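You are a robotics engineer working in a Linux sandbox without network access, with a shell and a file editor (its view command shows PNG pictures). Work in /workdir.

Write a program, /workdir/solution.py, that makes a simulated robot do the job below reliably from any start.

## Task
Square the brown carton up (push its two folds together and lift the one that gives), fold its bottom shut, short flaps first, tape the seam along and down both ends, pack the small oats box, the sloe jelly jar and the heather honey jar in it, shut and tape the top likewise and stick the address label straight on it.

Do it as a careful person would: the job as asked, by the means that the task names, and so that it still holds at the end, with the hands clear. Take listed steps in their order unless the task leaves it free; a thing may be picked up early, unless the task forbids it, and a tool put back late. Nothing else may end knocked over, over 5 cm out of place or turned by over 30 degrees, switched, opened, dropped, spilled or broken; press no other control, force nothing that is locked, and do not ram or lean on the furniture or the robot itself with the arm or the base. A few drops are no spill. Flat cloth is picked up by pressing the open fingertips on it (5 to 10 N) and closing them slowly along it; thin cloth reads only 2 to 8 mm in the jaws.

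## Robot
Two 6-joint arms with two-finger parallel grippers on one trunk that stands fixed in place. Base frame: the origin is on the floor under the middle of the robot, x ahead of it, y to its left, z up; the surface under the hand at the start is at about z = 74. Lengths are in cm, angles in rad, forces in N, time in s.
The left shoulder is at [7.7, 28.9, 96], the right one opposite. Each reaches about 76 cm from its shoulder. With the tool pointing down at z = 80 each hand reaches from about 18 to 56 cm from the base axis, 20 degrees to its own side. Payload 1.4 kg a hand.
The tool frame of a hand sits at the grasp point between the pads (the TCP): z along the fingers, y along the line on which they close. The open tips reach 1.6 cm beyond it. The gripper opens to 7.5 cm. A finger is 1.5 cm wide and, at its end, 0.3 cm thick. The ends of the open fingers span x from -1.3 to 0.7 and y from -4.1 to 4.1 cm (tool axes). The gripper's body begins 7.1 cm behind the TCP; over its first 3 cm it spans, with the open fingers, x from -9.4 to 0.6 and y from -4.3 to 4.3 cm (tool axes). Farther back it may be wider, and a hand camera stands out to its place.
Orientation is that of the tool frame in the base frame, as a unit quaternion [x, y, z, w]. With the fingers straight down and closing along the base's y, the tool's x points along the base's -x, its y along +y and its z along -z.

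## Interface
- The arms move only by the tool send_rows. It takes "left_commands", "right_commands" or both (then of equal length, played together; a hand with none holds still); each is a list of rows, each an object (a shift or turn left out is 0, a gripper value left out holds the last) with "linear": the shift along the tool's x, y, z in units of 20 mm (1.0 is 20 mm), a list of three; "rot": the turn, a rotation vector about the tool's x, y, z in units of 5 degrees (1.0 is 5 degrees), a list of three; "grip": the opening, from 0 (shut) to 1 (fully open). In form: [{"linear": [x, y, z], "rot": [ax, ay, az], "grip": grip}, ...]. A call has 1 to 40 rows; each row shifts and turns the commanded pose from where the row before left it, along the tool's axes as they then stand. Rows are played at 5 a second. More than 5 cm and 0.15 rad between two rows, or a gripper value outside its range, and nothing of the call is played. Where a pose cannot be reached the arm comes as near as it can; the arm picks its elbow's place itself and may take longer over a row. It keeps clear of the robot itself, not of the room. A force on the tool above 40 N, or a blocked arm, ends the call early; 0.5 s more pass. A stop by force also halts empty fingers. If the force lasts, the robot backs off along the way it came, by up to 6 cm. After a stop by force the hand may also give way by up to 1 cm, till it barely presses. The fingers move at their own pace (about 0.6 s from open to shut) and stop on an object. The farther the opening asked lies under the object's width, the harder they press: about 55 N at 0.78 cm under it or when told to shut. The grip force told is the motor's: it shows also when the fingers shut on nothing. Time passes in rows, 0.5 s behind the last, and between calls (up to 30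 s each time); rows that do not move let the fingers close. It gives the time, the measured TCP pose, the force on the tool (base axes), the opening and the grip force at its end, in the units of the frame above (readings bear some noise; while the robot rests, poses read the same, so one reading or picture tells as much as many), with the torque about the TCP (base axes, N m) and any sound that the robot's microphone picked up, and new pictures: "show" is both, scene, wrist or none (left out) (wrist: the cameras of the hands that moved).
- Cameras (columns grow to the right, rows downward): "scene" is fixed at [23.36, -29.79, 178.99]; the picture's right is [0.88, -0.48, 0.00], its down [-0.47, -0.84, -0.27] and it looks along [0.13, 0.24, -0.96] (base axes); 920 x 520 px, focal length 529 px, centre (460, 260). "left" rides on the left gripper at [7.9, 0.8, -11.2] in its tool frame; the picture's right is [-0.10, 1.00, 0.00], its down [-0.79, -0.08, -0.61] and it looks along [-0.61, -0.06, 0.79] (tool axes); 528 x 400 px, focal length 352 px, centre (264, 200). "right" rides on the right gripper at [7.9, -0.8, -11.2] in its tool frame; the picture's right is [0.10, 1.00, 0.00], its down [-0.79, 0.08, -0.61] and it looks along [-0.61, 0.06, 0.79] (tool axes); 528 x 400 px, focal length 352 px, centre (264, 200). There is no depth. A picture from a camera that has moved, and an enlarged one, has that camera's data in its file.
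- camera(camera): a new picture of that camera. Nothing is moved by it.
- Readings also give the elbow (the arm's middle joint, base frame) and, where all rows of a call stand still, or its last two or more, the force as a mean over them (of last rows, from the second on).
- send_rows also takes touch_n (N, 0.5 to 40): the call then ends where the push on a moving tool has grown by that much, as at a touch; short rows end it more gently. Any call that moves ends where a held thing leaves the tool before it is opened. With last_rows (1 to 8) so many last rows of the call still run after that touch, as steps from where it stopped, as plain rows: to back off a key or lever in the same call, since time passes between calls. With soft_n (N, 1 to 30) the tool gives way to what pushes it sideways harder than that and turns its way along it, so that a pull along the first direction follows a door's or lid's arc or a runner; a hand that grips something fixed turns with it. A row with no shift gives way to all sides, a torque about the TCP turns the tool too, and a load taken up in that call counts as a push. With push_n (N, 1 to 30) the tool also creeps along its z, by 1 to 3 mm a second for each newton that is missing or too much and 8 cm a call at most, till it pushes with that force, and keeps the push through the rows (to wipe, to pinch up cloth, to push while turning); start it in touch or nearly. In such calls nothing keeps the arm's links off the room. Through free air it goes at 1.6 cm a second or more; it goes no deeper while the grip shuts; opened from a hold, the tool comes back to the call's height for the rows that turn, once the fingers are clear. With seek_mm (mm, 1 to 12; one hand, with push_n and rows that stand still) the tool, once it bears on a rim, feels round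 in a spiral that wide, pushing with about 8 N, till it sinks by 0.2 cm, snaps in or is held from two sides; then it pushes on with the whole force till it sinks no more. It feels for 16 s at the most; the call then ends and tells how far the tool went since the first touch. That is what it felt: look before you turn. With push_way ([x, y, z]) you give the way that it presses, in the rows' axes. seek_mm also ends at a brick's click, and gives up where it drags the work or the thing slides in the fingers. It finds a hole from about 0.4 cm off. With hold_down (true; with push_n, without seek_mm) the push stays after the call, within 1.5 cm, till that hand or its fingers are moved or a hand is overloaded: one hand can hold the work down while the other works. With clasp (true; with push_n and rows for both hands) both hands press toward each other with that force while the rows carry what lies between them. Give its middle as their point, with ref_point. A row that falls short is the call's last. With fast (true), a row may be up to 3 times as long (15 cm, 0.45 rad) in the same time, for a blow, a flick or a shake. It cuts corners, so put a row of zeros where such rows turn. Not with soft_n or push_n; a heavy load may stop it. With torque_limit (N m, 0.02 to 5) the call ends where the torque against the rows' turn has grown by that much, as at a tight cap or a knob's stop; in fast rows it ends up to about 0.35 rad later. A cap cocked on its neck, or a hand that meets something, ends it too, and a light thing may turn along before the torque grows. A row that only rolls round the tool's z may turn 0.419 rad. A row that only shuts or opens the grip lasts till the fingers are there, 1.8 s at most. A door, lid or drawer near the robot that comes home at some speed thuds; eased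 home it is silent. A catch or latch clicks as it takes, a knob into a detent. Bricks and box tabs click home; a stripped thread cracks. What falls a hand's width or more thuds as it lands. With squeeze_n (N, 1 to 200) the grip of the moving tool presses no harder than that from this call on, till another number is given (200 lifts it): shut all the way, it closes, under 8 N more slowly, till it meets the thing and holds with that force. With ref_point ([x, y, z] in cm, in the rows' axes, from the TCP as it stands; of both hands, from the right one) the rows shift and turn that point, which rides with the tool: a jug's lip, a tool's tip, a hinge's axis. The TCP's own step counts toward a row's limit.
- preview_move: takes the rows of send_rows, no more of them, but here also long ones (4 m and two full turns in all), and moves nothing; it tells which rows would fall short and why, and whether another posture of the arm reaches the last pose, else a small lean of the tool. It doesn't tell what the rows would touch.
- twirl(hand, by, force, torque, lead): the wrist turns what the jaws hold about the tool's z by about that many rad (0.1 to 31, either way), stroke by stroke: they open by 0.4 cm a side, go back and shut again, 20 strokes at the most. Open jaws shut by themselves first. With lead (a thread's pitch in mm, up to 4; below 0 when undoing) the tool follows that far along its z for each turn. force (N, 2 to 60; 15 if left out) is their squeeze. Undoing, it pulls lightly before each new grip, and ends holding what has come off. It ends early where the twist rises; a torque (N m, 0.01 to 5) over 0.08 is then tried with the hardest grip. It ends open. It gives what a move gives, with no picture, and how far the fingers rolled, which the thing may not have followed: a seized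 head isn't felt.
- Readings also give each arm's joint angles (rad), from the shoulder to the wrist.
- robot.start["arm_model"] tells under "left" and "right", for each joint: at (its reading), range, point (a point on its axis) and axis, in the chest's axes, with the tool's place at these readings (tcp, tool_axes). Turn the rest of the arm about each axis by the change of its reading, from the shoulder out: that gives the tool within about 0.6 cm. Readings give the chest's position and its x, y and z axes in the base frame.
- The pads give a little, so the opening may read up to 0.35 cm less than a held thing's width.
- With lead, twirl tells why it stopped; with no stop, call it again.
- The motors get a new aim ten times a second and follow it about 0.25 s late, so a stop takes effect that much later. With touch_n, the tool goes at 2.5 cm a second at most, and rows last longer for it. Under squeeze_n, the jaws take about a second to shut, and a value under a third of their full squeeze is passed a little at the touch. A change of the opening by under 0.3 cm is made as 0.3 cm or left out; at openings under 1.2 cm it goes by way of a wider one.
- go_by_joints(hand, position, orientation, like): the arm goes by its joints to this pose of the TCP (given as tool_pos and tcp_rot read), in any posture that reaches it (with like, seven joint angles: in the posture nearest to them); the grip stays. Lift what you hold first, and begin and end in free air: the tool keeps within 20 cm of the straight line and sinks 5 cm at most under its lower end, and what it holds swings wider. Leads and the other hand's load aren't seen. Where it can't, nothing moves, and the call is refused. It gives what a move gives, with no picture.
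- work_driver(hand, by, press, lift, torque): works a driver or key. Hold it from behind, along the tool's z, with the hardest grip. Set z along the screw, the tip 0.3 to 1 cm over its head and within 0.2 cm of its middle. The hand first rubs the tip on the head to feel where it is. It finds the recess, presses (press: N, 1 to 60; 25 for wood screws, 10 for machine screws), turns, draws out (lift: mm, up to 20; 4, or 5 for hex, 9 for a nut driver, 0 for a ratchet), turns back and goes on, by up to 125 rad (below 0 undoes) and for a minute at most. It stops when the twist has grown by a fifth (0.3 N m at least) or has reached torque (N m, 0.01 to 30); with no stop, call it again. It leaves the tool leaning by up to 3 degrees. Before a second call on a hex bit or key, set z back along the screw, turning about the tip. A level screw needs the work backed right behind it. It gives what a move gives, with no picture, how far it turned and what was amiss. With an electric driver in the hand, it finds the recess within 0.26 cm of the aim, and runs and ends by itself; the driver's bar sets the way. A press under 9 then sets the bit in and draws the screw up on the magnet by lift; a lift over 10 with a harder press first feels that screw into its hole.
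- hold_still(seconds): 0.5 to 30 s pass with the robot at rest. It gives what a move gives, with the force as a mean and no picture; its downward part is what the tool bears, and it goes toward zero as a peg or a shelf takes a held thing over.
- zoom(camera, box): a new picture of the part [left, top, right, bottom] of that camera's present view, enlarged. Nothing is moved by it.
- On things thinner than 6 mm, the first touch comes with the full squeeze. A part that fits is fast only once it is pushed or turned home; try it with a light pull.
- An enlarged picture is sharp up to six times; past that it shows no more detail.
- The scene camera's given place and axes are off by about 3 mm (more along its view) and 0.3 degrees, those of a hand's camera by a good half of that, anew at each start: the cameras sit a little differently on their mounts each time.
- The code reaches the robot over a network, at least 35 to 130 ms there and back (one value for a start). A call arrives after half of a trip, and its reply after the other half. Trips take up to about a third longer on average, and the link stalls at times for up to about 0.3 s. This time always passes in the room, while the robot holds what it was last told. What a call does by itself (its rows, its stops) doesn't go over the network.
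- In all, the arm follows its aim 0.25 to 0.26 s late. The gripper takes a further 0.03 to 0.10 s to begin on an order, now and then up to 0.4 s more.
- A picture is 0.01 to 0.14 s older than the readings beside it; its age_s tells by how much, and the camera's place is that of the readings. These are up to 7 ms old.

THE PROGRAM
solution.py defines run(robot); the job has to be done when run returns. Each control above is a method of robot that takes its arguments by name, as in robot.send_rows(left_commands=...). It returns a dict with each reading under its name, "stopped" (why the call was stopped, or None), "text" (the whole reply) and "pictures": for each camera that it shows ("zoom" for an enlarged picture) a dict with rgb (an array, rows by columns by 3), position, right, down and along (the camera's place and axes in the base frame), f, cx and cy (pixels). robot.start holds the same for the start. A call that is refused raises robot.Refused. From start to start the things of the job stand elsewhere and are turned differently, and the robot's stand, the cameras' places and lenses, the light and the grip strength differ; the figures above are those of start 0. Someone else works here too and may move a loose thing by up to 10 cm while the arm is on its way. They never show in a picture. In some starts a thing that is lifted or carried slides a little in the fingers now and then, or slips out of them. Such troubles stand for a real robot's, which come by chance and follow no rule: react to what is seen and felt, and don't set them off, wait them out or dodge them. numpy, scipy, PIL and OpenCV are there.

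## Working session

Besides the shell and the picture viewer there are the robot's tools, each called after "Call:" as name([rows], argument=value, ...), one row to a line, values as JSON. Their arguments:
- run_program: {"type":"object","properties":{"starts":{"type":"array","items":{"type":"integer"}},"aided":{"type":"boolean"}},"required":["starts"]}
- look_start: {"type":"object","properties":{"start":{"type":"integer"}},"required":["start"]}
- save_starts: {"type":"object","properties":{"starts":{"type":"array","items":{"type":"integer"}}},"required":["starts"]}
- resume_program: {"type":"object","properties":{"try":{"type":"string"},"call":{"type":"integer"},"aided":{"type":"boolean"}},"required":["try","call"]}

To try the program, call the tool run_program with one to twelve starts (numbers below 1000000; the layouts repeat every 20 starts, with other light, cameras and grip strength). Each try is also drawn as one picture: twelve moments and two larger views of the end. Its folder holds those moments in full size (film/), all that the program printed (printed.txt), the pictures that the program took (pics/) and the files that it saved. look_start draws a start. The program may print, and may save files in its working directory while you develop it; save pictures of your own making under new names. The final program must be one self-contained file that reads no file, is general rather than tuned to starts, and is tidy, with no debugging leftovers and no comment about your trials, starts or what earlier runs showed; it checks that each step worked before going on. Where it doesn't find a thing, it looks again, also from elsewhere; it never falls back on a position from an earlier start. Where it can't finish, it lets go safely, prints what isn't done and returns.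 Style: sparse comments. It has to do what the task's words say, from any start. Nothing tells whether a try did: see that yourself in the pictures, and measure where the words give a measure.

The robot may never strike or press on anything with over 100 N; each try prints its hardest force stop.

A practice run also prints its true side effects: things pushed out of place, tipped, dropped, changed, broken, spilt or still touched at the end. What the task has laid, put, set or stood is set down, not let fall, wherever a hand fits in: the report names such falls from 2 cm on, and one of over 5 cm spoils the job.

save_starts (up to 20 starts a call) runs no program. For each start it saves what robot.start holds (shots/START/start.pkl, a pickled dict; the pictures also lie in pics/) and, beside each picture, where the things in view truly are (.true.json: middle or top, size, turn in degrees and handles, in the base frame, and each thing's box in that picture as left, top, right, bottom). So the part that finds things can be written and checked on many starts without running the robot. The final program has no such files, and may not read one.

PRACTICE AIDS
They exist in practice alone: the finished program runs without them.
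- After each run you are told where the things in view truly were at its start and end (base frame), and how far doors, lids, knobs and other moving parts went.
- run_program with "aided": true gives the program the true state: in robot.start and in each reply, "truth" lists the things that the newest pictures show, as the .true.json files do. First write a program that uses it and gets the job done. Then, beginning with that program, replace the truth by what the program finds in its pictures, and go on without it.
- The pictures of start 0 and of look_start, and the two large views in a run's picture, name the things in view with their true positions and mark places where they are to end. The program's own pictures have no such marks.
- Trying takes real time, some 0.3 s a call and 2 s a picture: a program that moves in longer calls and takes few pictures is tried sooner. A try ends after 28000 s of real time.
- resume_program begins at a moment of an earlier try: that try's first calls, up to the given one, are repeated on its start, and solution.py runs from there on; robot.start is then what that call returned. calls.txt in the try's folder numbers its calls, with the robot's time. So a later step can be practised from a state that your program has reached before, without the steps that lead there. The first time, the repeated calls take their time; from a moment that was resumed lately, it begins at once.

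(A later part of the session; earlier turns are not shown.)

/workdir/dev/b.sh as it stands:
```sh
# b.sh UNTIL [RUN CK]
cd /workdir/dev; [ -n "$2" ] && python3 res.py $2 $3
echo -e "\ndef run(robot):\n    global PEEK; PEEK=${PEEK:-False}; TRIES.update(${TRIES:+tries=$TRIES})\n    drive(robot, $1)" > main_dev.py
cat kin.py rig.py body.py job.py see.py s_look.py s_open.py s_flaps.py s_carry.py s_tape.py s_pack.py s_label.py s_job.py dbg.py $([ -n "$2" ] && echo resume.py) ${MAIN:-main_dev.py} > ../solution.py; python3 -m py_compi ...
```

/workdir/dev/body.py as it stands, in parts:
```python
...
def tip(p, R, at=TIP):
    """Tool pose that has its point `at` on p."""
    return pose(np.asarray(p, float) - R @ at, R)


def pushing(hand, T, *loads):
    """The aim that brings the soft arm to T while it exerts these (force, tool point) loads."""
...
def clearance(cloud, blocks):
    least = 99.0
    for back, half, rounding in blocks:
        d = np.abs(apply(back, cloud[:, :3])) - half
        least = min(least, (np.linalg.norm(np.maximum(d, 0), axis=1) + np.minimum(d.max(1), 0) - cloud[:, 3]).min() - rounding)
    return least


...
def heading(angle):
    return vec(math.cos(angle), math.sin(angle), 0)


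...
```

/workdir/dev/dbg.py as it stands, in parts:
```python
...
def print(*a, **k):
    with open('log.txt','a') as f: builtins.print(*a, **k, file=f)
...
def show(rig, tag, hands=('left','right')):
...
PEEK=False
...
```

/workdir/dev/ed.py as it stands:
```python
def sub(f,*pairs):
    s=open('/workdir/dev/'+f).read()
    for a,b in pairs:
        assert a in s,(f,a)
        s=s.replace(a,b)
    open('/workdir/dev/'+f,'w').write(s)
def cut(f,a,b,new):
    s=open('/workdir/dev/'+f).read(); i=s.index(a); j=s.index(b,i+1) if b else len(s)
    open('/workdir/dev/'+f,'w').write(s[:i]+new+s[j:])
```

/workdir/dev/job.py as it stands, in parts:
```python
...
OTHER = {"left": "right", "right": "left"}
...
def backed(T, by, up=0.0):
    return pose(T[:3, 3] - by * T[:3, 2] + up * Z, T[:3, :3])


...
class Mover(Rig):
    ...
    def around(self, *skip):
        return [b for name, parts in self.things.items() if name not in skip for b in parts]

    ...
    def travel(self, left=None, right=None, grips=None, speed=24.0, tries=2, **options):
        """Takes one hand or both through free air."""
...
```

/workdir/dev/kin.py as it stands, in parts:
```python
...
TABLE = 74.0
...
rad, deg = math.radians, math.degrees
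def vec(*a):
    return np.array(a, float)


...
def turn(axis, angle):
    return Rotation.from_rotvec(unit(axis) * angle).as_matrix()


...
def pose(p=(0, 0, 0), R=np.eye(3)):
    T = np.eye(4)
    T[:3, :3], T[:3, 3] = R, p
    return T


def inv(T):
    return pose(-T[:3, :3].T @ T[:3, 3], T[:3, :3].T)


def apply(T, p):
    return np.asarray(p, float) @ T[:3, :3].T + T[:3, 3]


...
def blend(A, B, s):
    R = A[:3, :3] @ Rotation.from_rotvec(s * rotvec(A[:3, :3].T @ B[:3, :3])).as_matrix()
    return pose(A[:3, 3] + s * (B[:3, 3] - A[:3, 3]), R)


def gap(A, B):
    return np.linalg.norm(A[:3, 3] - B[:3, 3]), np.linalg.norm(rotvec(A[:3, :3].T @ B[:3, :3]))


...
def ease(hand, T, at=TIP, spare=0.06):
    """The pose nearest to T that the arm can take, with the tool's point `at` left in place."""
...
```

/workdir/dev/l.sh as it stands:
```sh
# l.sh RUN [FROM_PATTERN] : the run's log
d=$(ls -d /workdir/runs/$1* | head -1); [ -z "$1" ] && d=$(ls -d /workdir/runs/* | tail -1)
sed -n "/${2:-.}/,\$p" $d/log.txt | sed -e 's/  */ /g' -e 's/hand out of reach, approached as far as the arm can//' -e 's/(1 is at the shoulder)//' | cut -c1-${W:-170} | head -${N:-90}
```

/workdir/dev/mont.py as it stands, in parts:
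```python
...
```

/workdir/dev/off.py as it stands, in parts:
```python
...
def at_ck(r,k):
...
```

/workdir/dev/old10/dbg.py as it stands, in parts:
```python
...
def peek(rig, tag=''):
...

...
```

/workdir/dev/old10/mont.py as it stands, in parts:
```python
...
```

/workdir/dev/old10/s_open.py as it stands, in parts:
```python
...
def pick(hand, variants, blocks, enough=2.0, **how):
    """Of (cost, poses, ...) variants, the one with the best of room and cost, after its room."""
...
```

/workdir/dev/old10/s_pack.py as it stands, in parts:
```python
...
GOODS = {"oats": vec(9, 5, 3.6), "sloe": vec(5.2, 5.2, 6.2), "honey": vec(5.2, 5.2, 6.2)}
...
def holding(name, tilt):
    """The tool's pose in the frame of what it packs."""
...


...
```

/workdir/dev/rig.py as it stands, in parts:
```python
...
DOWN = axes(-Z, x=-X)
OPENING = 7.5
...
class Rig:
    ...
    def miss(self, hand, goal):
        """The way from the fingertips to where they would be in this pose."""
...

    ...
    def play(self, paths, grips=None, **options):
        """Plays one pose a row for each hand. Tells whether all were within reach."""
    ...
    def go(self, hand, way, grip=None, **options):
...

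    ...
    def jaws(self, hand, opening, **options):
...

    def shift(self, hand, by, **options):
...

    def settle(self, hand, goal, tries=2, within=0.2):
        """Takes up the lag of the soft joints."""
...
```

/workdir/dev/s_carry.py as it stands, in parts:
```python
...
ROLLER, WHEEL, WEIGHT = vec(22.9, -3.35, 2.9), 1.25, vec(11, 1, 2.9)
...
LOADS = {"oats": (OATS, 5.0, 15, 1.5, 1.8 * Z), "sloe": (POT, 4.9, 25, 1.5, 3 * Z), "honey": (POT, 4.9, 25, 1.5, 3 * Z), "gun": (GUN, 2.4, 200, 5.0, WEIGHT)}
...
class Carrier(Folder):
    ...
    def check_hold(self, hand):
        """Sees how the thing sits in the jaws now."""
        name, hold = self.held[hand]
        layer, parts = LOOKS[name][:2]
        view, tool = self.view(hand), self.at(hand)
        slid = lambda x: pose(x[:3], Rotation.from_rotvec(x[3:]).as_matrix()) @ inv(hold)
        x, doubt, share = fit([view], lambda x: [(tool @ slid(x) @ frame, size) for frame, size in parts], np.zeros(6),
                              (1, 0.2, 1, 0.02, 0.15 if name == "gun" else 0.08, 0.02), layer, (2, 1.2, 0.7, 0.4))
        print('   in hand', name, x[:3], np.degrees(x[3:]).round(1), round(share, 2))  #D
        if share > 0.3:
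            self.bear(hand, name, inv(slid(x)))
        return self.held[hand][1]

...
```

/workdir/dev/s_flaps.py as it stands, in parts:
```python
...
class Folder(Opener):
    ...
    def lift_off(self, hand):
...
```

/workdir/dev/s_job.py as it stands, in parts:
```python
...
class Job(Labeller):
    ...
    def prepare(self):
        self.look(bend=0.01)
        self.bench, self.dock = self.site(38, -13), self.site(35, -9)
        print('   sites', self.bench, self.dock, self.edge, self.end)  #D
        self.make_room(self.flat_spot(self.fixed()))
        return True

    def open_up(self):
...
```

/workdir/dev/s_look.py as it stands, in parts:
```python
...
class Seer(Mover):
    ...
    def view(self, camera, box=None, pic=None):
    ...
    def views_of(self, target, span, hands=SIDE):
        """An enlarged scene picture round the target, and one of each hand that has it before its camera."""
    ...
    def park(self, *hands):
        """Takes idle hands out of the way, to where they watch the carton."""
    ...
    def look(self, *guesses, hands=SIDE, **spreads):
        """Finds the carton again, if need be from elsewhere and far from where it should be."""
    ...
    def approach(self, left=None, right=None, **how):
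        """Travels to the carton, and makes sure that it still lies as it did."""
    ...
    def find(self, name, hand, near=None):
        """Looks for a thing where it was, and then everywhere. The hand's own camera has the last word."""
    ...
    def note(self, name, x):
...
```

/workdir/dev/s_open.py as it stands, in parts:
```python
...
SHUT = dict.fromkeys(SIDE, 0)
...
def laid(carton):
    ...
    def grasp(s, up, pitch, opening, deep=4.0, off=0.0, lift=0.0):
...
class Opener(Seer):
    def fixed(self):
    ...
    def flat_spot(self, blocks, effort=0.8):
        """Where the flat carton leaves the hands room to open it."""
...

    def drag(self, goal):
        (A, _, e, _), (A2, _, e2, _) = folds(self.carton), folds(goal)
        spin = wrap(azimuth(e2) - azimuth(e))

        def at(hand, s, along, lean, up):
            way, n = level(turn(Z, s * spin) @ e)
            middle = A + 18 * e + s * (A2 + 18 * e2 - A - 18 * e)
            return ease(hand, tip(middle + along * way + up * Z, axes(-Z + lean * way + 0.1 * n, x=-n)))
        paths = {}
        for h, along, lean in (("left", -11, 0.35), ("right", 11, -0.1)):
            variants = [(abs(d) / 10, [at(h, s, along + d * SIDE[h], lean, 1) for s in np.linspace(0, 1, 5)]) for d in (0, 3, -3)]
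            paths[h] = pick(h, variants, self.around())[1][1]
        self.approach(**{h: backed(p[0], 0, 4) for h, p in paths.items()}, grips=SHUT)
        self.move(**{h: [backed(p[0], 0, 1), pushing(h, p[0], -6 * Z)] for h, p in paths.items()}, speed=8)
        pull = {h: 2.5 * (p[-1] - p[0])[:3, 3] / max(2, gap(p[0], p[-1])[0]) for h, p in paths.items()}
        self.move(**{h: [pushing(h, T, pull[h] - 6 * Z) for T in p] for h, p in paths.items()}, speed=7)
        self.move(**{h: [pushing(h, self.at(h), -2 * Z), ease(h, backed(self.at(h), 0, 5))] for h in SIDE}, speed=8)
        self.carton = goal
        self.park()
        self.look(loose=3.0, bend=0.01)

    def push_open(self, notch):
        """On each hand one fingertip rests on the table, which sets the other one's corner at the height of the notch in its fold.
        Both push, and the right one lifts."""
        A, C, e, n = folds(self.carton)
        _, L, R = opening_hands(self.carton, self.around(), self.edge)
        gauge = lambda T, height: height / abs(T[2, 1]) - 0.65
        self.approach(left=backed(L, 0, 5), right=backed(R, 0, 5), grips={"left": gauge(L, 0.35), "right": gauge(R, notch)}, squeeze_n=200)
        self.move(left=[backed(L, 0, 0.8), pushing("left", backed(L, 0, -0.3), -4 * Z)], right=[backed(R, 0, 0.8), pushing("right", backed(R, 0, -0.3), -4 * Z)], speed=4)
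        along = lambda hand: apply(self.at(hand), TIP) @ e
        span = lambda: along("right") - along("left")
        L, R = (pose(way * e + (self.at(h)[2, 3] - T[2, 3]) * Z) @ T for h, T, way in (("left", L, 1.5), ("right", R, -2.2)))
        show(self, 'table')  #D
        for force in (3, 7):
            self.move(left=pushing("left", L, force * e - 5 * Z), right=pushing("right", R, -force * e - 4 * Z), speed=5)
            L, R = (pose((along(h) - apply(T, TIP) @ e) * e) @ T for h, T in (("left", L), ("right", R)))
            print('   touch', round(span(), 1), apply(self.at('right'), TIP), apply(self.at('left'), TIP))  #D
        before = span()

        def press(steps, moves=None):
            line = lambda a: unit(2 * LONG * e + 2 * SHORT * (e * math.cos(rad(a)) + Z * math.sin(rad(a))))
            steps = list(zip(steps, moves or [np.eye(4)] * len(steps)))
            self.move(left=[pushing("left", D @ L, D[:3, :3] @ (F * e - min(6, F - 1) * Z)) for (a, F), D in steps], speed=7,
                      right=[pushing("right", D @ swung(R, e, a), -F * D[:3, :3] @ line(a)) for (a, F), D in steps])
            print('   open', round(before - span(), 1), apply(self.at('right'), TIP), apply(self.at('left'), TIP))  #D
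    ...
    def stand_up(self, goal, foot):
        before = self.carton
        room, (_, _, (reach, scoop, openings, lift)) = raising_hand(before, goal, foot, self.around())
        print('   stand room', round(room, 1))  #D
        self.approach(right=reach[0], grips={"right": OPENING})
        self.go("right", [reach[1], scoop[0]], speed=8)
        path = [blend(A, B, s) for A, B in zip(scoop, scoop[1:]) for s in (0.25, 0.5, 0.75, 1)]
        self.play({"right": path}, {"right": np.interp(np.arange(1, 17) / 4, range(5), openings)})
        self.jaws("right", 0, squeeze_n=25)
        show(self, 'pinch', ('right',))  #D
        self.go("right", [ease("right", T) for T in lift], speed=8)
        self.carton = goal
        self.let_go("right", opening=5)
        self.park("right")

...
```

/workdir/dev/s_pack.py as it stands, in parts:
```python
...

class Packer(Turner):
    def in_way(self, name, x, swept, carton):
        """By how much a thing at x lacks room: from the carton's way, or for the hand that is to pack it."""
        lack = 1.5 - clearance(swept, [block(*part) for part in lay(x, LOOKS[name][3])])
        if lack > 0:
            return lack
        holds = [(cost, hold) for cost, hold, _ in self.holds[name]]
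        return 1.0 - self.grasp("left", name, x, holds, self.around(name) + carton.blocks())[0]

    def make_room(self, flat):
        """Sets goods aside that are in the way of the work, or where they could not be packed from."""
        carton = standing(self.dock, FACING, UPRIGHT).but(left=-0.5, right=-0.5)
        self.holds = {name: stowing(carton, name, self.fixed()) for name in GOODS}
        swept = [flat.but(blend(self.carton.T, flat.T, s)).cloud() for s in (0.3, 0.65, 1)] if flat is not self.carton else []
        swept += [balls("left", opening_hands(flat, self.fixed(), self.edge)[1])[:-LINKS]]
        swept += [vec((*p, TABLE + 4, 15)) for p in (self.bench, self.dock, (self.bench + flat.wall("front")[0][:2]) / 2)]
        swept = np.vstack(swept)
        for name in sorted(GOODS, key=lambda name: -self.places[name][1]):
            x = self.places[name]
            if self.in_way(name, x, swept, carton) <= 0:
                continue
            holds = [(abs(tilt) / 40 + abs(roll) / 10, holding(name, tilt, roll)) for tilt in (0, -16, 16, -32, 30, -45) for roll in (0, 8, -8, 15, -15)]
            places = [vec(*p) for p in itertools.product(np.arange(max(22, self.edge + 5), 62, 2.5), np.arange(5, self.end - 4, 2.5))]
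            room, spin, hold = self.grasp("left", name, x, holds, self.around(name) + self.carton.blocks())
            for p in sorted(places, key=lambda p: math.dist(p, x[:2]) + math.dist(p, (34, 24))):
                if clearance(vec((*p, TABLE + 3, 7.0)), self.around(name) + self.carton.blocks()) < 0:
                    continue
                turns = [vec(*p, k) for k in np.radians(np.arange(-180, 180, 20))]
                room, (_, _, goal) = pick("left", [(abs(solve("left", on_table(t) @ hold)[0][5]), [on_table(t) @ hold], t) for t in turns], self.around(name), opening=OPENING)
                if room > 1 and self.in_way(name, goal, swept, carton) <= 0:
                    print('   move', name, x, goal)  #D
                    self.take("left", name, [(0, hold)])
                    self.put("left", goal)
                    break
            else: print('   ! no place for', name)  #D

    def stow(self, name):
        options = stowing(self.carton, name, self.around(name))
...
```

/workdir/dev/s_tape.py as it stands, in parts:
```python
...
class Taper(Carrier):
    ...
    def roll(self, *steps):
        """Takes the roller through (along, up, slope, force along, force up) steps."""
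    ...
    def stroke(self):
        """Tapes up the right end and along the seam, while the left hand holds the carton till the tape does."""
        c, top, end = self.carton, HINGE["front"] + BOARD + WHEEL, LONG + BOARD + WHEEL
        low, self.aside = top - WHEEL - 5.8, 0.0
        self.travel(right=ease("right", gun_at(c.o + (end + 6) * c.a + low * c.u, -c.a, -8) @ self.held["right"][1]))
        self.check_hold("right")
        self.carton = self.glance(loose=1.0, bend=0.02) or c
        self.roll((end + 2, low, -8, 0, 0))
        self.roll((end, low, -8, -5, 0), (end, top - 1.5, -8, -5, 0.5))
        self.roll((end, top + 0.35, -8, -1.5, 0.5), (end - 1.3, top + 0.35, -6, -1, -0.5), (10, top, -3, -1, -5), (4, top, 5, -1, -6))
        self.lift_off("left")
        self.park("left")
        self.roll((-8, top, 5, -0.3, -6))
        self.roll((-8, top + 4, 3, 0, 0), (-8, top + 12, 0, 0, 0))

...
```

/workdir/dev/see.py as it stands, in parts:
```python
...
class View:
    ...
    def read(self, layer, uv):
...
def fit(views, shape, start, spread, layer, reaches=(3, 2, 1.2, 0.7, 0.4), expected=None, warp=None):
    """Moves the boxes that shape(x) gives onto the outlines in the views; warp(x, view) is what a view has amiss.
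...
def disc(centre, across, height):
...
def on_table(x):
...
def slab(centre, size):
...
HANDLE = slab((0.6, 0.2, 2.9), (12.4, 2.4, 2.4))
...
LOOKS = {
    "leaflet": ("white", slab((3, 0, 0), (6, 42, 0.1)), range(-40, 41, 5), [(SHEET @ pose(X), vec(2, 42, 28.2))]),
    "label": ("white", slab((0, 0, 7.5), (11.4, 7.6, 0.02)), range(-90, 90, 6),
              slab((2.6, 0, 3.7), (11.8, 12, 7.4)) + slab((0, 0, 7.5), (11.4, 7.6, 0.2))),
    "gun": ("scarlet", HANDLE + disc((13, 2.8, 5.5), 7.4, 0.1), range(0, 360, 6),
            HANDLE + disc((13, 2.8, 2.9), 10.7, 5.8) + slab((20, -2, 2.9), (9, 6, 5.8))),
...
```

View /workdir/pics/z.jpg

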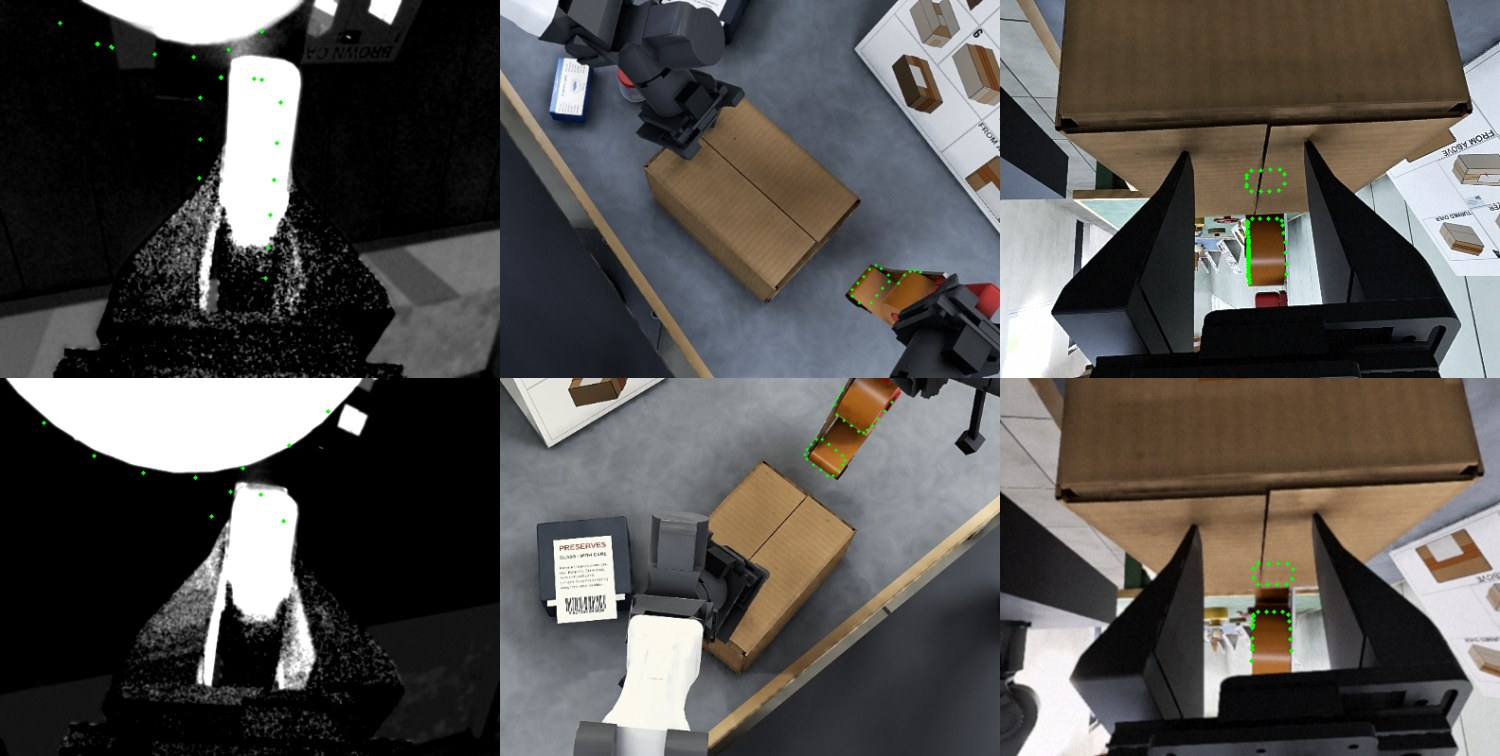

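```bash
cd /workdir/dev && cat > p1.py <<'E'
from ed import *
cut('s_carry.py','        layer, parts = LOOKS[name][:2]\n        view, tool','        print(\'   in hand','''        layer, parts = LOOKS[name][:2]
        views, tool = [self.view(hand)], self.at(hand)
        if name == "gun":
            layer, parts = "brown", HANDLE + disc((12.8, 2.6, 2.9), 10.7, 4.8) + slab(ROLLER, (2.4, 2.4, 4.8))
            views += self.views_of(apply(tool @ inv(hold), ROLLER), 36, [OTHER[hand]])
        slid = lambda x: pose(x[:3], Rotation.from_rotvec(x[3:]).as_matrix()) @ inv(hold)
        x, doubt, share = fit(views, lambda x: [(tool @ slid(x) @ frame, size) for frame, size in parts], np.zeros(6),
                              (1.3, 0.25, 0.8, 0.025, 0.12 if name == "gun" else 0.08, 0.025), layer, (2.5, 2, 1.2, 0.7, 0.4))
''')
sub('s_carry.py',("if share > 0.3:\n            self.bear","if share > 0.25:\n            self.bear"))
cut('s_tape.py','        self.roll((end, low, -8, -5, 0), (end','        self.lift_off("left")','''        wall = self.roll((end, low, -8, -5, 0), (end, top - 2.4, -8, -5, 0.5))[0]
        for up in np.arange(top - 1.6, top + 3, 0.7):
            along, _, height = self.roll((end, up, -6, -4.2, 0.5))
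            if along < wall - 1.0 and height > top - 1.5:
                break
        top = np.clip(height, top - 1.2, top + 0.4)
        self.roll((min(along, 10), top, -3, -1, -5), (4, top, 5, -1, -6))
''')
sub('s_tape.py',("till the tape does.\"\"\"","till the tape does.\n        Pressed against the end, the roller runs over the corner by itself.\"\"\""))
E
python3 p1.py;  PEEK=True TRIES=1 ./b.sh 9 110_start40 6
```

```text
110_start40 call 167
built
```

Call:
resume_program(try="110_start40", call=167, aided=true)

```text
start 40: the program ran to its end; ended at 426 s after 183 calls; force stops 0; side effects: none; picture: runs/113_start40/film.png
truly, at the start (base frame, cm): brown carton middle [39.6, -16.6, 74.2], turned -102.0 degrees; small oats box middle [27.4, 16.5, 75.8], turned 49.0 degrees; brown carton inside top [35.2, -15.6, 81.8], turned -102.0 degrees; sloe jelly jar middle [29.7, 4.3, 77.1], turned 36.0 degrees; heather honey jar middle [37.1, 23.5, 77.1], turned -93.0 degrees; address label middle [51.0, 15.4, 81.5], turned -59.0 degrees; brown carton left bottom flap middle [32.0, -11.3, 74.8], turned to 0.0 degrees (shut 90.0, open 0.0); brown carton front bottom flap middle [30.9, -14.6, 74.2], turned to 0.0 degrees (shut 90.0, open 0.0); brown carton left wall middle [40.3, -13.1, 74.8], turned to 2.0 degrees (shut 90.0, open 0.0); brown carton left top flap middle [48.6, -15.0, 74.8], turned to 0.0 degrees (shut 90.0, open 0.0); brown carton back bottom flap middle [27.7, -29.3, 75.1], turned to 0.0 degrees (shut 90.0, open 0.0); brown carton front top flap middle [48.2, -18.5, 74.2], turned to 0.0 degrees (shut 90.0, open 0.0); brown carton back wall middle [36.3, -31.2, 75.1], turned to 178.0 degrees (shut 90.0, open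 0.0); label feeder middle [53.2, 16.7, 77.7], turned -59.0 degrees; brown carton back top flap middle [45.0, -33.1, 75.1], turned to 0.0 degrees (shut 90.0, open 0.0)
truly, at the end (base frame, cm): brown carton middle [46.0, -11.9, 86.6], turned 103.0 degrees; small oats box middle [27.4, 16.5, 75.8], turned 49.0 degrees; brown carton inside top [38.5, -13.6, 91.1], turned 103.0 degrees; sloe jelly jar middle [36.1, 11.8, 77.1], turned 21.0 degrees; heather honey jar middle [37.1, 23.5, 77.1], turned -93.0 degrees; address label middle [51.0, 15.4, 81.5], turned -59.0 degrees; brown carton back bottom flap middle [34.7, -14.3, 91.7], turned to 90.3 degrees (shut 90.0, open 0.0); brown carton back wall middle [30.9, -15.2, 86.6], turned to 90.6 degrees (shut 90.0, open 0.0); brown carton left bottom flap middle [40.1, -20.7, 91.3], turned to 90.0 degrees (shut 90.0, open 0.0); brown carton left wall middle [40.9, -24.4, 86.6], turned to 89.4 degrees (shut 90.0, open 0.0); brown carton right bottom flap middle [36.8, -6.3, 91.3], turned to 90.0 degrees (shut 90.0, open 0.0); brown carton front bottom flap middle [42.2, -12.7, 91.7], turned to 90.3 degrees (shut 90.0, open 0.0); brown carton right wall middle [36.0, -2.6, 86.6], turned to 89.4 degrees (shut 90.0, open 0.0); brown carton back top flap middle [31.0, -15.2, 77.8], turned to 0.5 degrees (shut 90.0, open 0.0); brown carton left top flap middle [40.9, -24.4, 78.2], turned to 0.3 degrees (shut 90.0, open 0.0); brown carton right top flap middle [36.0, -2.6, 78.2], turned to -0.0 degrees (shut 90.0, open 0.0)
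truly, parts that move: brown carton left bottom flap turns from 90 (shut) to 0 (open) degrees: 0 at the start, 0 to 165.4 on the way, 90 at the end; brown carton front bottom flap turns from 90 (shut) to 0 (open) degrees: 0 at the start, -1.9 to 90.3 on the way, 90.3 at the end; brown carton left wall turns from 90 (shut) to 0 (open) degrees: 2 at the start, 2 to 135 on the way, 89.4 at the end; brown carton left top flap turns from 90 (shut) to 0 (open) degrees: 0 at the start, 0 to 1.9 on the way, 0.3 at the end; brown carton back bottom flap turns from 90 (shut) to 0 (open) degrees: 0 at the start, -2.8 to 90.3 on the way, 90.3 at the end; brown carton front top flap turns from 90 (shut) to 0 (open) degrees: 0 at the start, -0.5 to 3.3 on the way, 0.5 at the end; brown carton back wall turns from 90 (shut) to 0 (open) degrees: 178 at the start, 45 to 178 on the way, 90.6 at the end; brown carton back top flap turns from 90 (shut) to 0 (open) degrees: 0 at the start, -0.2 to 2.3 on the way, 0.5 at the end
reached 9
```

```bash
cd /workdir/dev && N=80 W=130 ./l.sh 113 | grep -v 'peek\|miss\|^ \['
```

```text
-- ck 6 call 167 real 0
== shut_long () t212
 back 2.0
 front 2.0
 hold 2.0
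 take gun 2.0
 found gun k0 0.64 true[ 37.8 -59.8 76.9] yaw-5.0 tilt0 err[-0.3 0. ] -1
 in hand gun [1.89 0.05 0.18] [ 0.1 -1.4 0.1] 0.56
 look#34 sl [0.69] d0.13 o[ 37.6 -14.2 86.6] yaw-80 th89 err[-0.1 0.4] 0 th-1 flaps 90 90 90 90 / 90 90 90 90
 roller [14.9 0.6 0.3] true [15.6 0.5 0.6] carton [0.4 0.1]
 ~ ['heard: rip, rip']
 roller [11.5 -0.5 4.4] true [12.8 -0.5 4.6] carton [0.4 0.1]
 roller [11.4 0.2 5.7] true [12.5 0.2 5.8] carton [0.4 0.1]
 roller [10. 0.3 6.8] true [10.4 0.2 7.1] carton [0.4 0.1]
 ~ ['heard: rip, rip']
 roller [ 3.7 -0.6 6.5] true [ 4.3 -0.2 7.1] carton [0.4 0.1]
 ~ ['heard: rip, rip']
 roller [-7.5 -0.1 6.6] true [-6.9 0.4 7.1] carton [0.4 0.1]
 ~ ['heard: snap']
 roller [-8.4 0.5 19.5] true [-8.2 0.4 19.9] carton [0.4 0.1]
 in hand gun [ 0.16 0.06 -0.03] [ 0.1 0.7 -0.1] 0.67
 found gun k0 0.58 true[ 36.9 -62.5 76.9] yaw18.0 tilt0 err[ 0.4 -0.4] 1
 look#48 slr [0.67] d0.09 o[ 37.6 -14.2 86.6] yaw-80 th89 err[-0.3 0.4] 0 th-1 flaps 90 90 90 90 / 90 90 90 90
 tape [nan nan nan 0.9 1. 0.9 0.9 0.9 0.9 0.9 0.9]
-- ck 7 call 265 real 180
== turn_round () t317
 look#54 slr [0.67] d0.09 o[ 37.6 -14.2 86.6] yaw-80 th89 err[-0.3 0.4] 0 th-1 flaps 90 90 90 90 / 90 90 90 90
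 spin 61 -1.3
 look#57 slr [0.77] d0.12 o[ 37.6 -14.2 86.6] yaw-80 th89 err[-0.1 0.4] 0 th-1 flaps 90 90 90 90 / 89 90 90 90
 look#60 slr [0.78] d0.11 o[ 38.3 -13.8 86.6] yaw-18 th89 err[-0.2 0.4] 0 th-0 flaps 90 90 90 90 / 90 90 90 90
 spin 61 1.4
 look#63 slr [0.78] d0.13 o[ 38.3 -13.8 86.6] yaw-18 th89 err[-0.2 0.5] 0 th-0 flaps 90 90 90 90 / 90 90 90 90
 look#65 sl [0.83] d0.14 o[ 38.6 -13.2 86.6] yaw43 th89 err[-0.2 0.4] 0 th-0 flaps 90 90 90 90 / 90 90 90 90
 spin 60 1.4
 look#68 slr [0.7] d0.13 o[ 38.6 -13.2 86.6] yaw43 th89 err[-0.2 0.4] 0 th-0 flaps 90 90 90 90 / 90 90 90 90
 look#71 slr [0.67] d0.13 o[ 38.5 -13.5 86.6] yaw103 th90 err[-0.2 0.5] 0 th-0 flaps 90 90 90 90 / 90 90 90 90
-- ck 8 call 294 real 221
== tape_other_end () t347
 look#74 slr [0.65] d0.10 o[ 38.5 -13.5 86.6] yaw-77 th90 err[-0.2 0.4] 0 th-1 flaps 90 90 90 90 / 90 90 90 90
 hold 2.0
 take gun 2.0
 found gun k0 0.59 true[ 36.9 -62.5 76.9] yaw18.0 tilt0 err[-0.1 -0.4] 1
 in hand gun [0.93 0.04 0. ] [ 0. -0.3 0. ] 0.75
 look#81 sl [0.64] d0.12 o[ 38.4 -13.5 86.6] yaw-77 th90 err[-0.2 0.4] 0 th-1 flaps 90 90 90 90 / 90 90 90 90
 roller [15. 0.6 0.4] true [15.7 0.3 0.7] carton [0.4 0.1]
 ~ ['heard: rip, rip']
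 roller [11.6 -0.6 4.2] true [12.7 -0.7 4.4] carton [0.4 0.1]
 roller [11.6 0. 5.2] true [12.7 0.1 5.3] carton [0.4 0.1]
 ~ ['heard: rip']
 roller [10.2 0.3 6.8] true [11. 0.2 7.1] carton [0.4 0.1]
 ~ ['heard: rip, rip']
 roller [ 3.4 -0.6 6.6] true [ 4.1 -0.6 7.1] carton [0.4 0.1]
 ~ ['heard: rip, rip']
 roller [-7.6 -0.2 6.6] true [-7. 0. 7.1] carton [0.4 0.1]
 ~ ['heard: snap']
 roller [-8.4 0.6 19.7] true [-8.1 0.6 20.1] carton [0.4 0.1]
 in hand gun [ 0.21 0.02 -0.06] [ 0. 2. -0.] 0.77
 found gun k0 0.61 true[ 37.2 -62.4 76.9] yaw18.0 tilt0 err[ 0.8 -0.2] 0
 look#95 slr [0.61] d0.10 o[ 38.5 -13.5 86.6] yaw-77 th90 err[-0.2 0.4] 0 th-1 flaps 90 90 90 90 / 90 90 90 90
 tape [nan nan nan 0.9 1. 0.9 0.9 0.9 0.9 0.9 0.8]
```

```bash
cd /workdir/dev && N=22 W=150 ./l.sh 110_start55 'ck 6' | grep -v '^ lag'; grep 'pinch |\|table |' ../runs/110_start*/log.txt | tr -s ' ' | cut -c17-190
```

```text
-- ck 6 call 284 real 556
== shut_long () t396
 back 2.0
 front 2.0
 hold 2.0
 take gun 2.0
 found gun k0 0.37 true[ 39.9 -65.5 76.9] yaw19.0 tilt0 err[ 1.3 -0.8] 0
 [444.6] gripped | r [ 45.5 -64.7 76. ] e[ 0. -1. 0.9] r1.6 F[ 0 -1 2] w2.18
 in hand gun [0.11 0.01 0.06] [ 0. -0.4 0. ] 0.67
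 look#125 sl [0.29] d0.50 o[37.3 -9. 86.6] yaw-83 th89 err[ 1.4 -0.3] 8 th4 flaps 90 20 90 101 / 90 90 90 90
 roller [15.3 0.9 0.1]
 roller [12.2 -0.7 4.6]
 roller [ 4.9 -0.7 5. ]
 roller [-5.9 -2.9 2.6]
 roller [-8.2 2.1 19. ]
 in hand gun [0.05 0.03 0.02] [0. 0.8 0. ] 0.77
 found gun k0 0.36 true[ 40.3 -66.2 76.9] yaw19.0 tilt0 err[ 1. -1.] 1
 look#130 slr [0.31] d0.26 o[36.9 -2.9 86.6] yaw-77 th87 err[ 0.8 -0.3] 4 th5 flaps 50 14 89 101 / 90 90 90 90
 look#133 slr [0.34] d0.28 o[36.9 -2.9 86.6] yaw-77 th87 err[ 0.7 -0.3] 4 th5 flaps 50 14 89 101 / 90 90 90 90
 wide search 0.31036618 0.22311865356248126
 look#139 slr [0.32] d0.23 o[36.9 -2.9 86.6] yaw-77 th87 err[1.8 0.3] 11 th6 flaps 50 14 89 101 / 90 90 90 90
 AMISS the carton is not where or as it should be
t40/log.txt: [67.5] table | l [41.8 -2.2 75. ] e[ 0.2 -0.4 1. ] r1.1 F[-2 1 4] w0.00 | r [ 32.8 -44.9 75.8] e[0.3 0.2 1. ] r0.8 F[1 0 4] w1.29
t40/log.txt: [95.2] pinch | r [ 48.4 -29.8 101.3] e[-0.2 0.2 0.1] r0.2 F[-2 0 -1] w0.00
t40/log.txt: [121.3] pinch | r [ 50.9 -31.2 100.1] e[-0.3 0.3 -0.2] r0.3 F[-2 1 1] w0.28
t41/log.txt: [91.2] table | l [34.2 -6.1 75.1] e[ 0.6 -0.8 1.2] r2.3 F[-1 1 4] w0.00 | r [ 43.8 -49.6 76.1] e[ 0.5 -0.3 1.6] r1.1 F[ 4 -3 5] w1.88
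t41/log.txt: [125.0] table | l [35.6 -5.4 75. ] e[ 0.4 -0.7 1.2] r2.0 F[-3 3 6] w0.00 | r [ 43. -49.3 76.2] e[ 0.4 -0.3 1.6] r0.9 F[ 4 -3 4] w2.28
t41/log.txt: [153.7] pinch | r [ 51. -28.8 101. ] e[-0.2 -0.2 0.1] r0.4 F[ 0 -1 1] w0.32
t44/log.txt: [138.5] table | l [31.8 -4.4 75.3] e[ 0.6 -0.5 1.2] r1.8 F[0 1 6] w0.00 | r [ 39.9 -47.8 75.9] e[ 0.4 -0.2 1.2] r0.7 F[0 0 5] w1.89
t55/log.txt: [118.2] table | l [37.7 -2.2 74.9] e[-0. -0.6 1. ] r1.3 F[-4 2 2] w0.05 | r [ 44. -45.6 76.2] e[0.5 0. 1.7] r0.7 F[ 2 -2 8] w1.89
t55/log.txt: [148.2] pinch | r [ 49.2 -26.3 100.1] e[-0.2 -0.2 -0.1] r0.4 F[-2 0 0] w0.29
```

```bash
cd /workdir/dev && N=14 W=150 ./l.sh 110_start41 'ck 2' | grep 'touch\|open\|place'; cat > p1.py <<'E'
from ed import *
cut('s_open.py','    def drag(self, goal):','    def push_open','''    def slide(self, hand, way, press):
        """Fingertips pressed on a thing draw it along."""
        pull = 0.4 * press * (way[-1] - way[0])[:3, 3] / max(2, gap(way[0], way[-1])[0])
        self.go(hand, [backed(way[0], 0, 1), pushing(hand, way[0], -press * Z)], speed=4)
        self.go(hand, [pushing(hand, T, pull - press * Z) for T in way], speed=7)
        self.shift(hand, np.clip(self.miss(hand, way[-1]), -2, 2) * [1, 1, 0], speed=7)
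        self.go(hand, [pushing(hand, self.at(hand), -2 * Z), ease(hand, backed(self.at(hand), 0, 5))], speed=8)

    def drag(self, goal):
        places = [blend(laid(self.carton), laid(goal), s) for s in np.linspace(0, 1, 5)]
        variants = [(math.hypot(along - 7.5, aside) / 6 + abs(tilt) / 60, [T @ tip((along, aside, 1), turn(Z, rad(k)) @ turn(Y, rad(tilt)) @ DOWN) for T in places])
                    for along in (7.5, 4, 11) for aside in (0, -3.5, 3.5) for k in range(0, 360, 45) for tilt in (0, 15, -15, -30, -42)]
        room, (_, way) = pick("right", variants, self.around(), enough=4, opening=OPENING)
        print('   drag', round(room, 1))  #D
        self.park("left")
        self.approach(right=backed(way[0], 0, 4), grips={"right": OPENING})
        self.slide("right", way, 8)
        self.carton = goal
        self.park()
        self.look(loose=3.0, bend=0.01)

''')
sub('s_open.py',('force * e - 5 * Z), right','force * e - (3 + force) * Z), right'),("(F * e - min(6, F - 1) * Z)","(F * e - (F - 1 if F < 5 else 4 + 0.6 * F) * Z)"),
("""        self.go("right", [reach[1], scoop[0]], speed=8)
""","""        self.go("right", [reach[1], scoop[0]], speed=8)
        if PEEK: self.peek()  #D
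"""),
("""        self.play({"right": path}, {"right": np.interp(np.arange(1, 17) / 4, range(5), openings)})
""","""        for k in range(0, 16, 4):
            self.play({"right": path[k:k+4]}, {"right": np.interp(np.arange(1, 17) / 4, range(5), openings)[k:k+4]})
            if PEEK: self.peek()  #D
"""))
sub('s_pack.py',("    def make_room(self, flat):","""    def fetch(self, name):
        \"\"\"Draws a box that lies too far off to where the hand can take it.\"\"\"
        x, blocks = self.places[name], self.around(name) + self.carton.blocks()
        for far, k in itertools.product((6, 9, 12, 15, 18), np.radians((180, 165, 195, 150, 210, 135))):
            places = [x + s * far * heading(k) for s in np.linspace(0, 1, 4)]
            cloud = np.vstack([np.column_stack([apply(on_table(p), LOADS[name][0][:, :3]), LOADS[name][0][:, 3]]) for p in places[1:]])
            if clearance(cloud, blocks) < 1.5 or self.grasp("left", name, places[-1], any_hold(name), blocks)[0] < 1:
                continue
            variants = [(tilt / 30, [tip((*p[:2], TABLE + GOODS[name][2] + 0.2), turn(Z, rad(yaw)) @ turn(Y, -rad(tilt)) @ DOWN @ turn(Z, rad(roll))) for p in places])
                        for yaw in range(-60, 31, 15) for tilt in (40, 50, 60, 68) for roll in (0, 45, -45, 90, -90)]
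            room, (_, way) = pick("left", variants, blocks, enough=3)
            print('   fetch', far, deg(k), round(room, 1))  #D
            if room > 1:
                self.travel(left=backed(way[0], 0, 3), grips=SHUT)
                self.settle("left", backed(way[0], 0, 3), tries=1)
                self.slide("left", way, 4)
                return self.find(name, "left", places[-1])

    def make_room(self, flat):"""),
("""            holds = [(abs(tilt) / 40 + abs(roll) / 10, holding(name, tilt, roll)) for tilt in (0, -16, 16, -32, 30, -45) for roll in (0, 8, -8, 15, -15)]
""",""),
("""            room, spin, hold = self.grasp("left", name, x, holds, self.around(name) + self.carton.blocks())
""","""            room, _, hold = self.grasp("left", name, x, any_hold(name), self.around(name) + self.carton.blocks())
            if room < 0 and name == "oats":
                self.fetch(name)
                return False
"""),
("""            else: print('   ! no place for', name)  #D
""","""            else: print('   ! no place for', name)  #D
        return True
"""),
("class Packer(Turner):","""def any_hold(name):
    return [(abs(tilt) / 40 + abs(roll) / 10, holding(name, tilt, roll)) for tilt in (0, -16, 16, -32, 30, -45) for roll in (0, 8, -8, 15, -15)]


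class Packer(Turner):"""))
sub('s_job.py',("""        self.make_room(self.flat_spot(self.fixed()))
        return True
""","""        return self.make_room(self.flat_spot(self.fixed()))
"""))
E
python3 p1.py; cat > t1.py <<'E'
exec(open('off.py').read())
j=at_ck('110_start52',1)
j.note('sloe',vec(39,29.4,0))
for m in ('travel','settle','slide','find'): setattr(j,m,lambda *a,m=m,**k: print(m))
t=time.time(); j.fetch('oats'); print(time.time()-t, j.places)
E
python3 t1.py; PEEK=True TRIES=1 ./b.sh 4 110_start40 3
```

```text
== open_up () t68
 place 0.3 [ 38. -20.] -81 False
 place -0.1 [ 38.52 -20.24] -74 True
 touch 39.7 [ 43.43 -47.09 74.6 ] [34.58 -8.29 73.59]
 touch 37.3 [ 42.82 -46. 74.64] [35.23 -9.41 74.3 ]
 open 9.9 [ 41.68 -39.37 82.36] [ 35.5 -12.64 75.4 ]
== open_up () t104
   fetch 12 180.0 2.8
travel
settle
slide
find
0.17142820358276367 {'leaflet': array([ 78.56, -21.09,  -0.13]), 'label': array([55.04, 17.54,  0.2 ]), 'gun': array([ 51.25, -65.  ,   0.46]), 'oats': array([70.34,  4.57,  1.7 ]), 'sloe': array([39. , 29.4,  0. ]), 'honey': array([41.19, 19.39,  0.  ])}
110_start40 call 62
built
```

Call:
resume_program(try="110_start40", call=62, aided=true)

```text
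start 40: the program ran to its end; ended at 111 s after 36 calls; force stops 0; side effects: none; picture: runs/114_start40/film.png
truly, at the start (base frame, cm): brown carton middle [39.6, -16.6, 74.2], turned -102.0 degrees; small oats box middle [27.4, 16.5, 75.8], turned 49.0 degrees; brown carton inside top [35.2, -15.6, 81.8], turned -102.0 degrees; sloe jelly jar middle [29.7, 4.3, 77.1], turned 36.0 degrees; heather honey jar middle [37.1, 23.5, 77.1], turned -93.0 degrees; address label middle [51.0, 15.4, 81.5], turned -59.0 degrees; brown carton left bottom flap middle [32.0, -11.3, 74.8], turned to 0.0 degrees (shut 90.0, open 0.0); brown carton front bottom flap middle [30.9, -14.6, 74.2], turned to 0.0 degrees (shut 90.0, open 0.0); brown carton left wall middle [40.3, -13.1, 74.8], turned to 2.0 degrees (shut 90.0, open 0.0); brown carton left top flap middle [48.6, -15.0, 74.8], turned to 0.0 degrees (shut 90.0, open 0.0); brown carton back bottom flap middle [27.7, -29.3, 75.1], turned to 0.0 degrees (shut 90.0, open 0.0); brown carton front top flap middle [48.2, -18.5, 74.2], turned to 0.0 degrees (shut 90.0, open 0.0); brown carton back wall middle [36.3, -31.2, 75.1], turned to 178.0 degrees (shut 90.0, open 0.0); label feeder middle [53.2, 16.7, 77.7], turned -59.0 degrees; brown carton back top flap middle [45.0, -33.1, 75.1], turned to 0.0 degrees (shut 90.0, open 0.0)
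truly, at the end (base frame, cm): brown carton middle [33.2, -9.7, 86.6], turned -78.0 degrees; small oats box middle [27.4, 16.5, 75.8], turned 49.0 degrees; brown carton inside top [40.7, -8.2, 91.1], turned -78.0 degrees; sloe jelly jar middle [36.1, 11.8, 77.1], turned 21.0 degrees; heather honey jar middle [37.1, 23.5, 77.1], turned -93.0 degrees; address label middle [51.0, 15.4, 81.5], turned -59.0 degrees; brown carton front bottom flap middle [33.2, -9.7, 95.5], turned to 0.3 degrees (shut 90.0, open 0.0); brown carton left bottom flap middle [38.4, -1.1, 95.1], turned to 0.0 degrees (shut 90.0, open 0.0); brown carton left wall middle [38.4, -1.1, 86.6], turned to 60.3 degrees (shut 90.0, open 0.0); brown carton right bottom flap middle [42.6, -23.0, 95.1], turned to -1.0 degrees (shut 90.0, open 0.0); brown carton back bottom flap middle [47.8, -14.3, 95.5], turned to 0.4 degrees (shut 90.0, open 0.0); brown carton right wall middle [42.7, -23.0, 86.6], turned to 60.3 degrees (shut 90.0, open 0.0); brown carton left top flap middle [38.4, -1.0, 78.2], turned to -0.8 degrees (shut 90.0, open 0.0); brown carton front top flap middle [33.3, -9.7, 77.8], turned to 1.3 degrees (shut 90.0, open 0.0); brown carton back wall middle [47.8, -14.3, 86.6], turned to 119.7 degrees (shut 90.0, open 0.0); brown carton right top flap middle [42.7, -23.0, 78.2], turned to -0.0 degrees (shut 90.0, open 0.0)
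truly, parts that move: brown carton left bottom flap turns from 90 (shut) to 0 (open) degrees: 0 at the start, 0 to 0 on the way, 0 at the end; brown carton front bottom flap turns from 90 (shut) to 0 (open) degrees: 0 at the start, 0 to 0.3 on the way, 0.3 at the end; brown carton left wall turns from 90 (shut) to 0 (open) degrees: 2 at the start, 2 to 125.2 on the way, 60.3 at the end; brown carton left top flap turns from 90 (shut) to 0 (open) degrees: 0 at the start, -0.8 to 1.9 on the way, -0.8 at the end; brown carton back bottom flap turns from 90 (shut) to 0 (open) degrees: 0 at the start, -5.2 to 14.4 on the way, 0.4 at the end; brown carton front top flap turns from 90 (shut) to 0 (open) degrees: 0 at the start, 0 to 5 on the way, 1.3 at the end; brown carton back wall turns from 90 (shut) to 0 (open) degrees: 178 at the start, 54.8 to 178 on the way, 119.7 at the end; brown carton back top flap turns from 90 (shut) to 0 (open) degrees: 0 at the start, 0 to 1.4 on the way, 1.1 at the end
reached 4
```

```bash
cd /workdir/dev && N=30 W=150 ./l.sh 114; cd ../runs/114*/pics; python3 /workdir/dev/mont.py z 3 480 $(ls *_left.png | sort -n | sed -n '3,5p') $(ls *_right.png | sort -n | sed -n '3,5p')
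```

```text
-- ck 3 call 62 real 0
== raise_tube () t84
 look#3 slr [0.59] d0.07 o[ 38.6 -23.7 81.3] yaw-103 th67 err[-0.4 0.4] 0 th0 flaps 0 0 -0 -0 / -2 0 -1 -1
 stand room 2.0
 look#6 slr [0.67] d0.09 o[ 38.6 -23.7 81.3] yaw-103 th67 err[-0.4 0.4] 0 th-1 flaps 0 0 -0 -0 / -3 1 1 -0
 peek#9 o[ 38.6 -23.7 81.3] yaw-103 u[-0.97 0.23] th67 0 0 -0 -0 l[-21.6 22.8 19.9] r[3.3 6.2 8. ]
 peek#12 o[ 41.8 -24.4 83.2] yaw-102 u[-0.97 0.2 ] th67 0 -0 -0 -0 l[-22.1 17. 25.7] r[3.3 7. 9.8]
 peek#15 o[ 45.3 -25.2 85.2] yaw-100 u[-0.92 0.17] th67 0 -0 -0 -0 l[-22.8 8.5 30.7] r[ 3.2 7.2 10.8]
 peek#18 o[ 49.3 -25.9 86.7] yaw-98 u[-0.84 0.12] th67 0 -0 -0 -0 l[-23.9 -0.3 33.6] r[ 3.2 7.1 11.2]
 peek#21 o[ 52.5 -26.7 87.9] yaw-98 u[-0.68 0.1 ] th65 0 0 -0 -0 l[-24.3 -12. 33.8] r[ 3.5 6.7 10.8]
 [99.7] pinch | r [ 48.7 -29.9 101.6] e[0. 0. 0.5] r1.2 F[0 1 1] w0.28
 look#24 slr [0.67 0.09] d0.10 o[ 40.5 -12. 86.6] yaw-78 th60 err[-0.3 0.3] 0 th-0 flaps 0 0 0 -1 / 2 -2 -1 0
(1440, 726)
```

```bash
cd /workdir/dev && cat > p1.py <<'E'
from ed import *
cut('s_open.py','        path = [blend(A, B, s) for A, B in zip(scoop','        show(self, \'pinch\'','''        self.jaws("right", 0, squeeze_n=6)
        show(self, 'light', ('right',))  #D
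        for T in scoop[1:]:
            self.go("right", T, speed=5)
            if PEEK: self.peek(); show(self, 'scoop', ('right',))  #D
        self.jaws("right", 0, squeeze_n=25)
''')
E
python3 p1.py; PEEK=True TRIES=1 ./b.sh 4 110_start40 3
```

```text
110_start40 call 62
built
```

Call:
resume_program(try="110_start40", call=62, aided=true)

```text
start 40: the program ran to its end; ended at 116 s after 37 calls; force stops 0; side effects: none; picture: runs/115_start40/film.png
truly, at the start (base frame, cm): brown carton middle [39.6, -16.6, 74.2], turned -102.0 degrees; small oats box middle [27.4, 16.5, 75.8], turned 49.0 degrees; brown carton inside top [35.2, -15.6, 81.8], turned -102.0 degrees; sloe jelly jar middle [29.7, 4.3, 77.1], turned 36.0 degrees; heather honey jar middle [37.1, 23.5, 77.1], turned -93.0 degrees; address label middle [51.0, 15.4, 81.5], turned -59.0 degrees; brown carton left bottom flap middle [32.0, -11.3, 74.8], turned to 0.0 degrees (shut 90.0, open 0.0); brown carton front bottom flap middle [30.9, -14.6, 74.2], turned to 0.0 degrees (shut 90.0, open 0.0); brown carton left wall middle [40.3, -13.1, 74.8], turned to 2.0 degrees (shut 90.0, open 0.0); brown carton left top flap middle [48.6, -15.0, 74.8], turned to 0.0 degrees (shut 90.0, open 0.0); brown carton back bottom flap middle [27.7, -29.3, 75.1], turned to 0.0 degrees (shut 90.0, open 0.0); brown carton front top flap middle [48.2, -18.5, 74.2], turned to 0.0 degrees (shut 90.0, open 0.0); brown carton back wall middle [36.3, -31.2, 75.1], turned to 178.0 degrees (shut 90.0, open 0.0); label feeder middle [53.2, 16.7, 77.7], turned -59.0 degrees; brown carton back top flap middle [45.0, -33.1, 75.1], turned to 0.0 degrees (shut 90.0, open 0.0)
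truly, at the end (base frame, cm): brown carton middle [32.1, -11.6, 86.6], turned -77.0 degrees; small oats box middle [27.4, 16.5, 75.8], turned 49.0 degrees; brown carton inside top [39.6, -9.8, 91.1], turned -77.0 degrees; sloe jelly jar middle [36.1, 11.8, 77.1], turned 21.0 degrees; heather honey jar middle [37.1, 23.5, 77.1], turned -93.0 degrees; address label middle [51.0, 15.4, 81.5], turned -59.0 degrees; brown carton left bottom flap middle [37.1, -2.2, 95.1], turned to -0.0 degrees (shut 90.0, open 0.0); brown carton front bottom flap middle [32.1, -11.6, 95.5], turned to 0.3 degrees (shut 90.0, open 0.0); brown carton left wall middle [37.1, -2.2, 86.6], turned to 64.7 degrees (shut 90.0, open 0.0); brown carton right bottom flap middle [42.1, -24.1, 95.1], turned to -1.3 degrees (shut 90.0, open 0.0); brown carton right wall middle [42.2, -24.0, 86.6], turned to 64.7 degrees (shut 90.0, open 0.0); brown carton back bottom flap middle [47.1, -14.6, 95.5], turned to 0.6 degrees (shut 90.0, open 0.0); brown carton left top flap middle [37.2, -2.2, 78.2], turned to -0.9 degrees (shut 90.0, open 0.0); brown carton front top flap middle [32.2, -11.6, 77.8], turned to 1.8 degrees (shut 90.0, open 0.0); brown carton back wall middle [47.2, -14.6, 86.6], turned to 115.3 degrees (shut 90.0, open 0.0); brown carton right top flap middle [42.1, -24.0, 78.2], turned to 0.1 degrees (shut 90.0, open 0.0)
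truly, parts that move: brown carton left bottom flap turns from 90 (shut) to 0 (open) degrees: 0 at the start, 0 to 0 on the way, -0 at the end; brown carton front bottom flap turns from 90 (shut) to 0 (open) degrees: 0 at the start, 0 to 0.3 on the way, 0.3 at the end; brown carton left wall turns from 90 (shut) to 0 (open) degrees: 2 at the start, 2 to 67.3 on the way, 64.7 at the end; brown carton left top flap turns from 90 (shut) to 0 (open) degrees: 0 at the start, -0.9 to 1.3 on the way, -0.9 at the end; brown carton back bottom flap turns from 90 (shut) to 0 (open) degrees: 0 at the start, -7.6 to 11.5 on the way, 0.6 at the end; brown carton front top flap turns from 90 (shut) to 0 (open) degrees: 0 at the start, 0 to 4.3 on the way, 1.8 at the end; brown carton back wall turns from 90 (shut) to 0 (open) degrees: 178 at the start, 112.7 to 178 on the way, 115.3 at the end; brown carton back top flap turns from 90 (shut) to 0 (open) degrees: 0 at the start, 0 to 2.1 on the way, 1.2 at the end
reached 4
```

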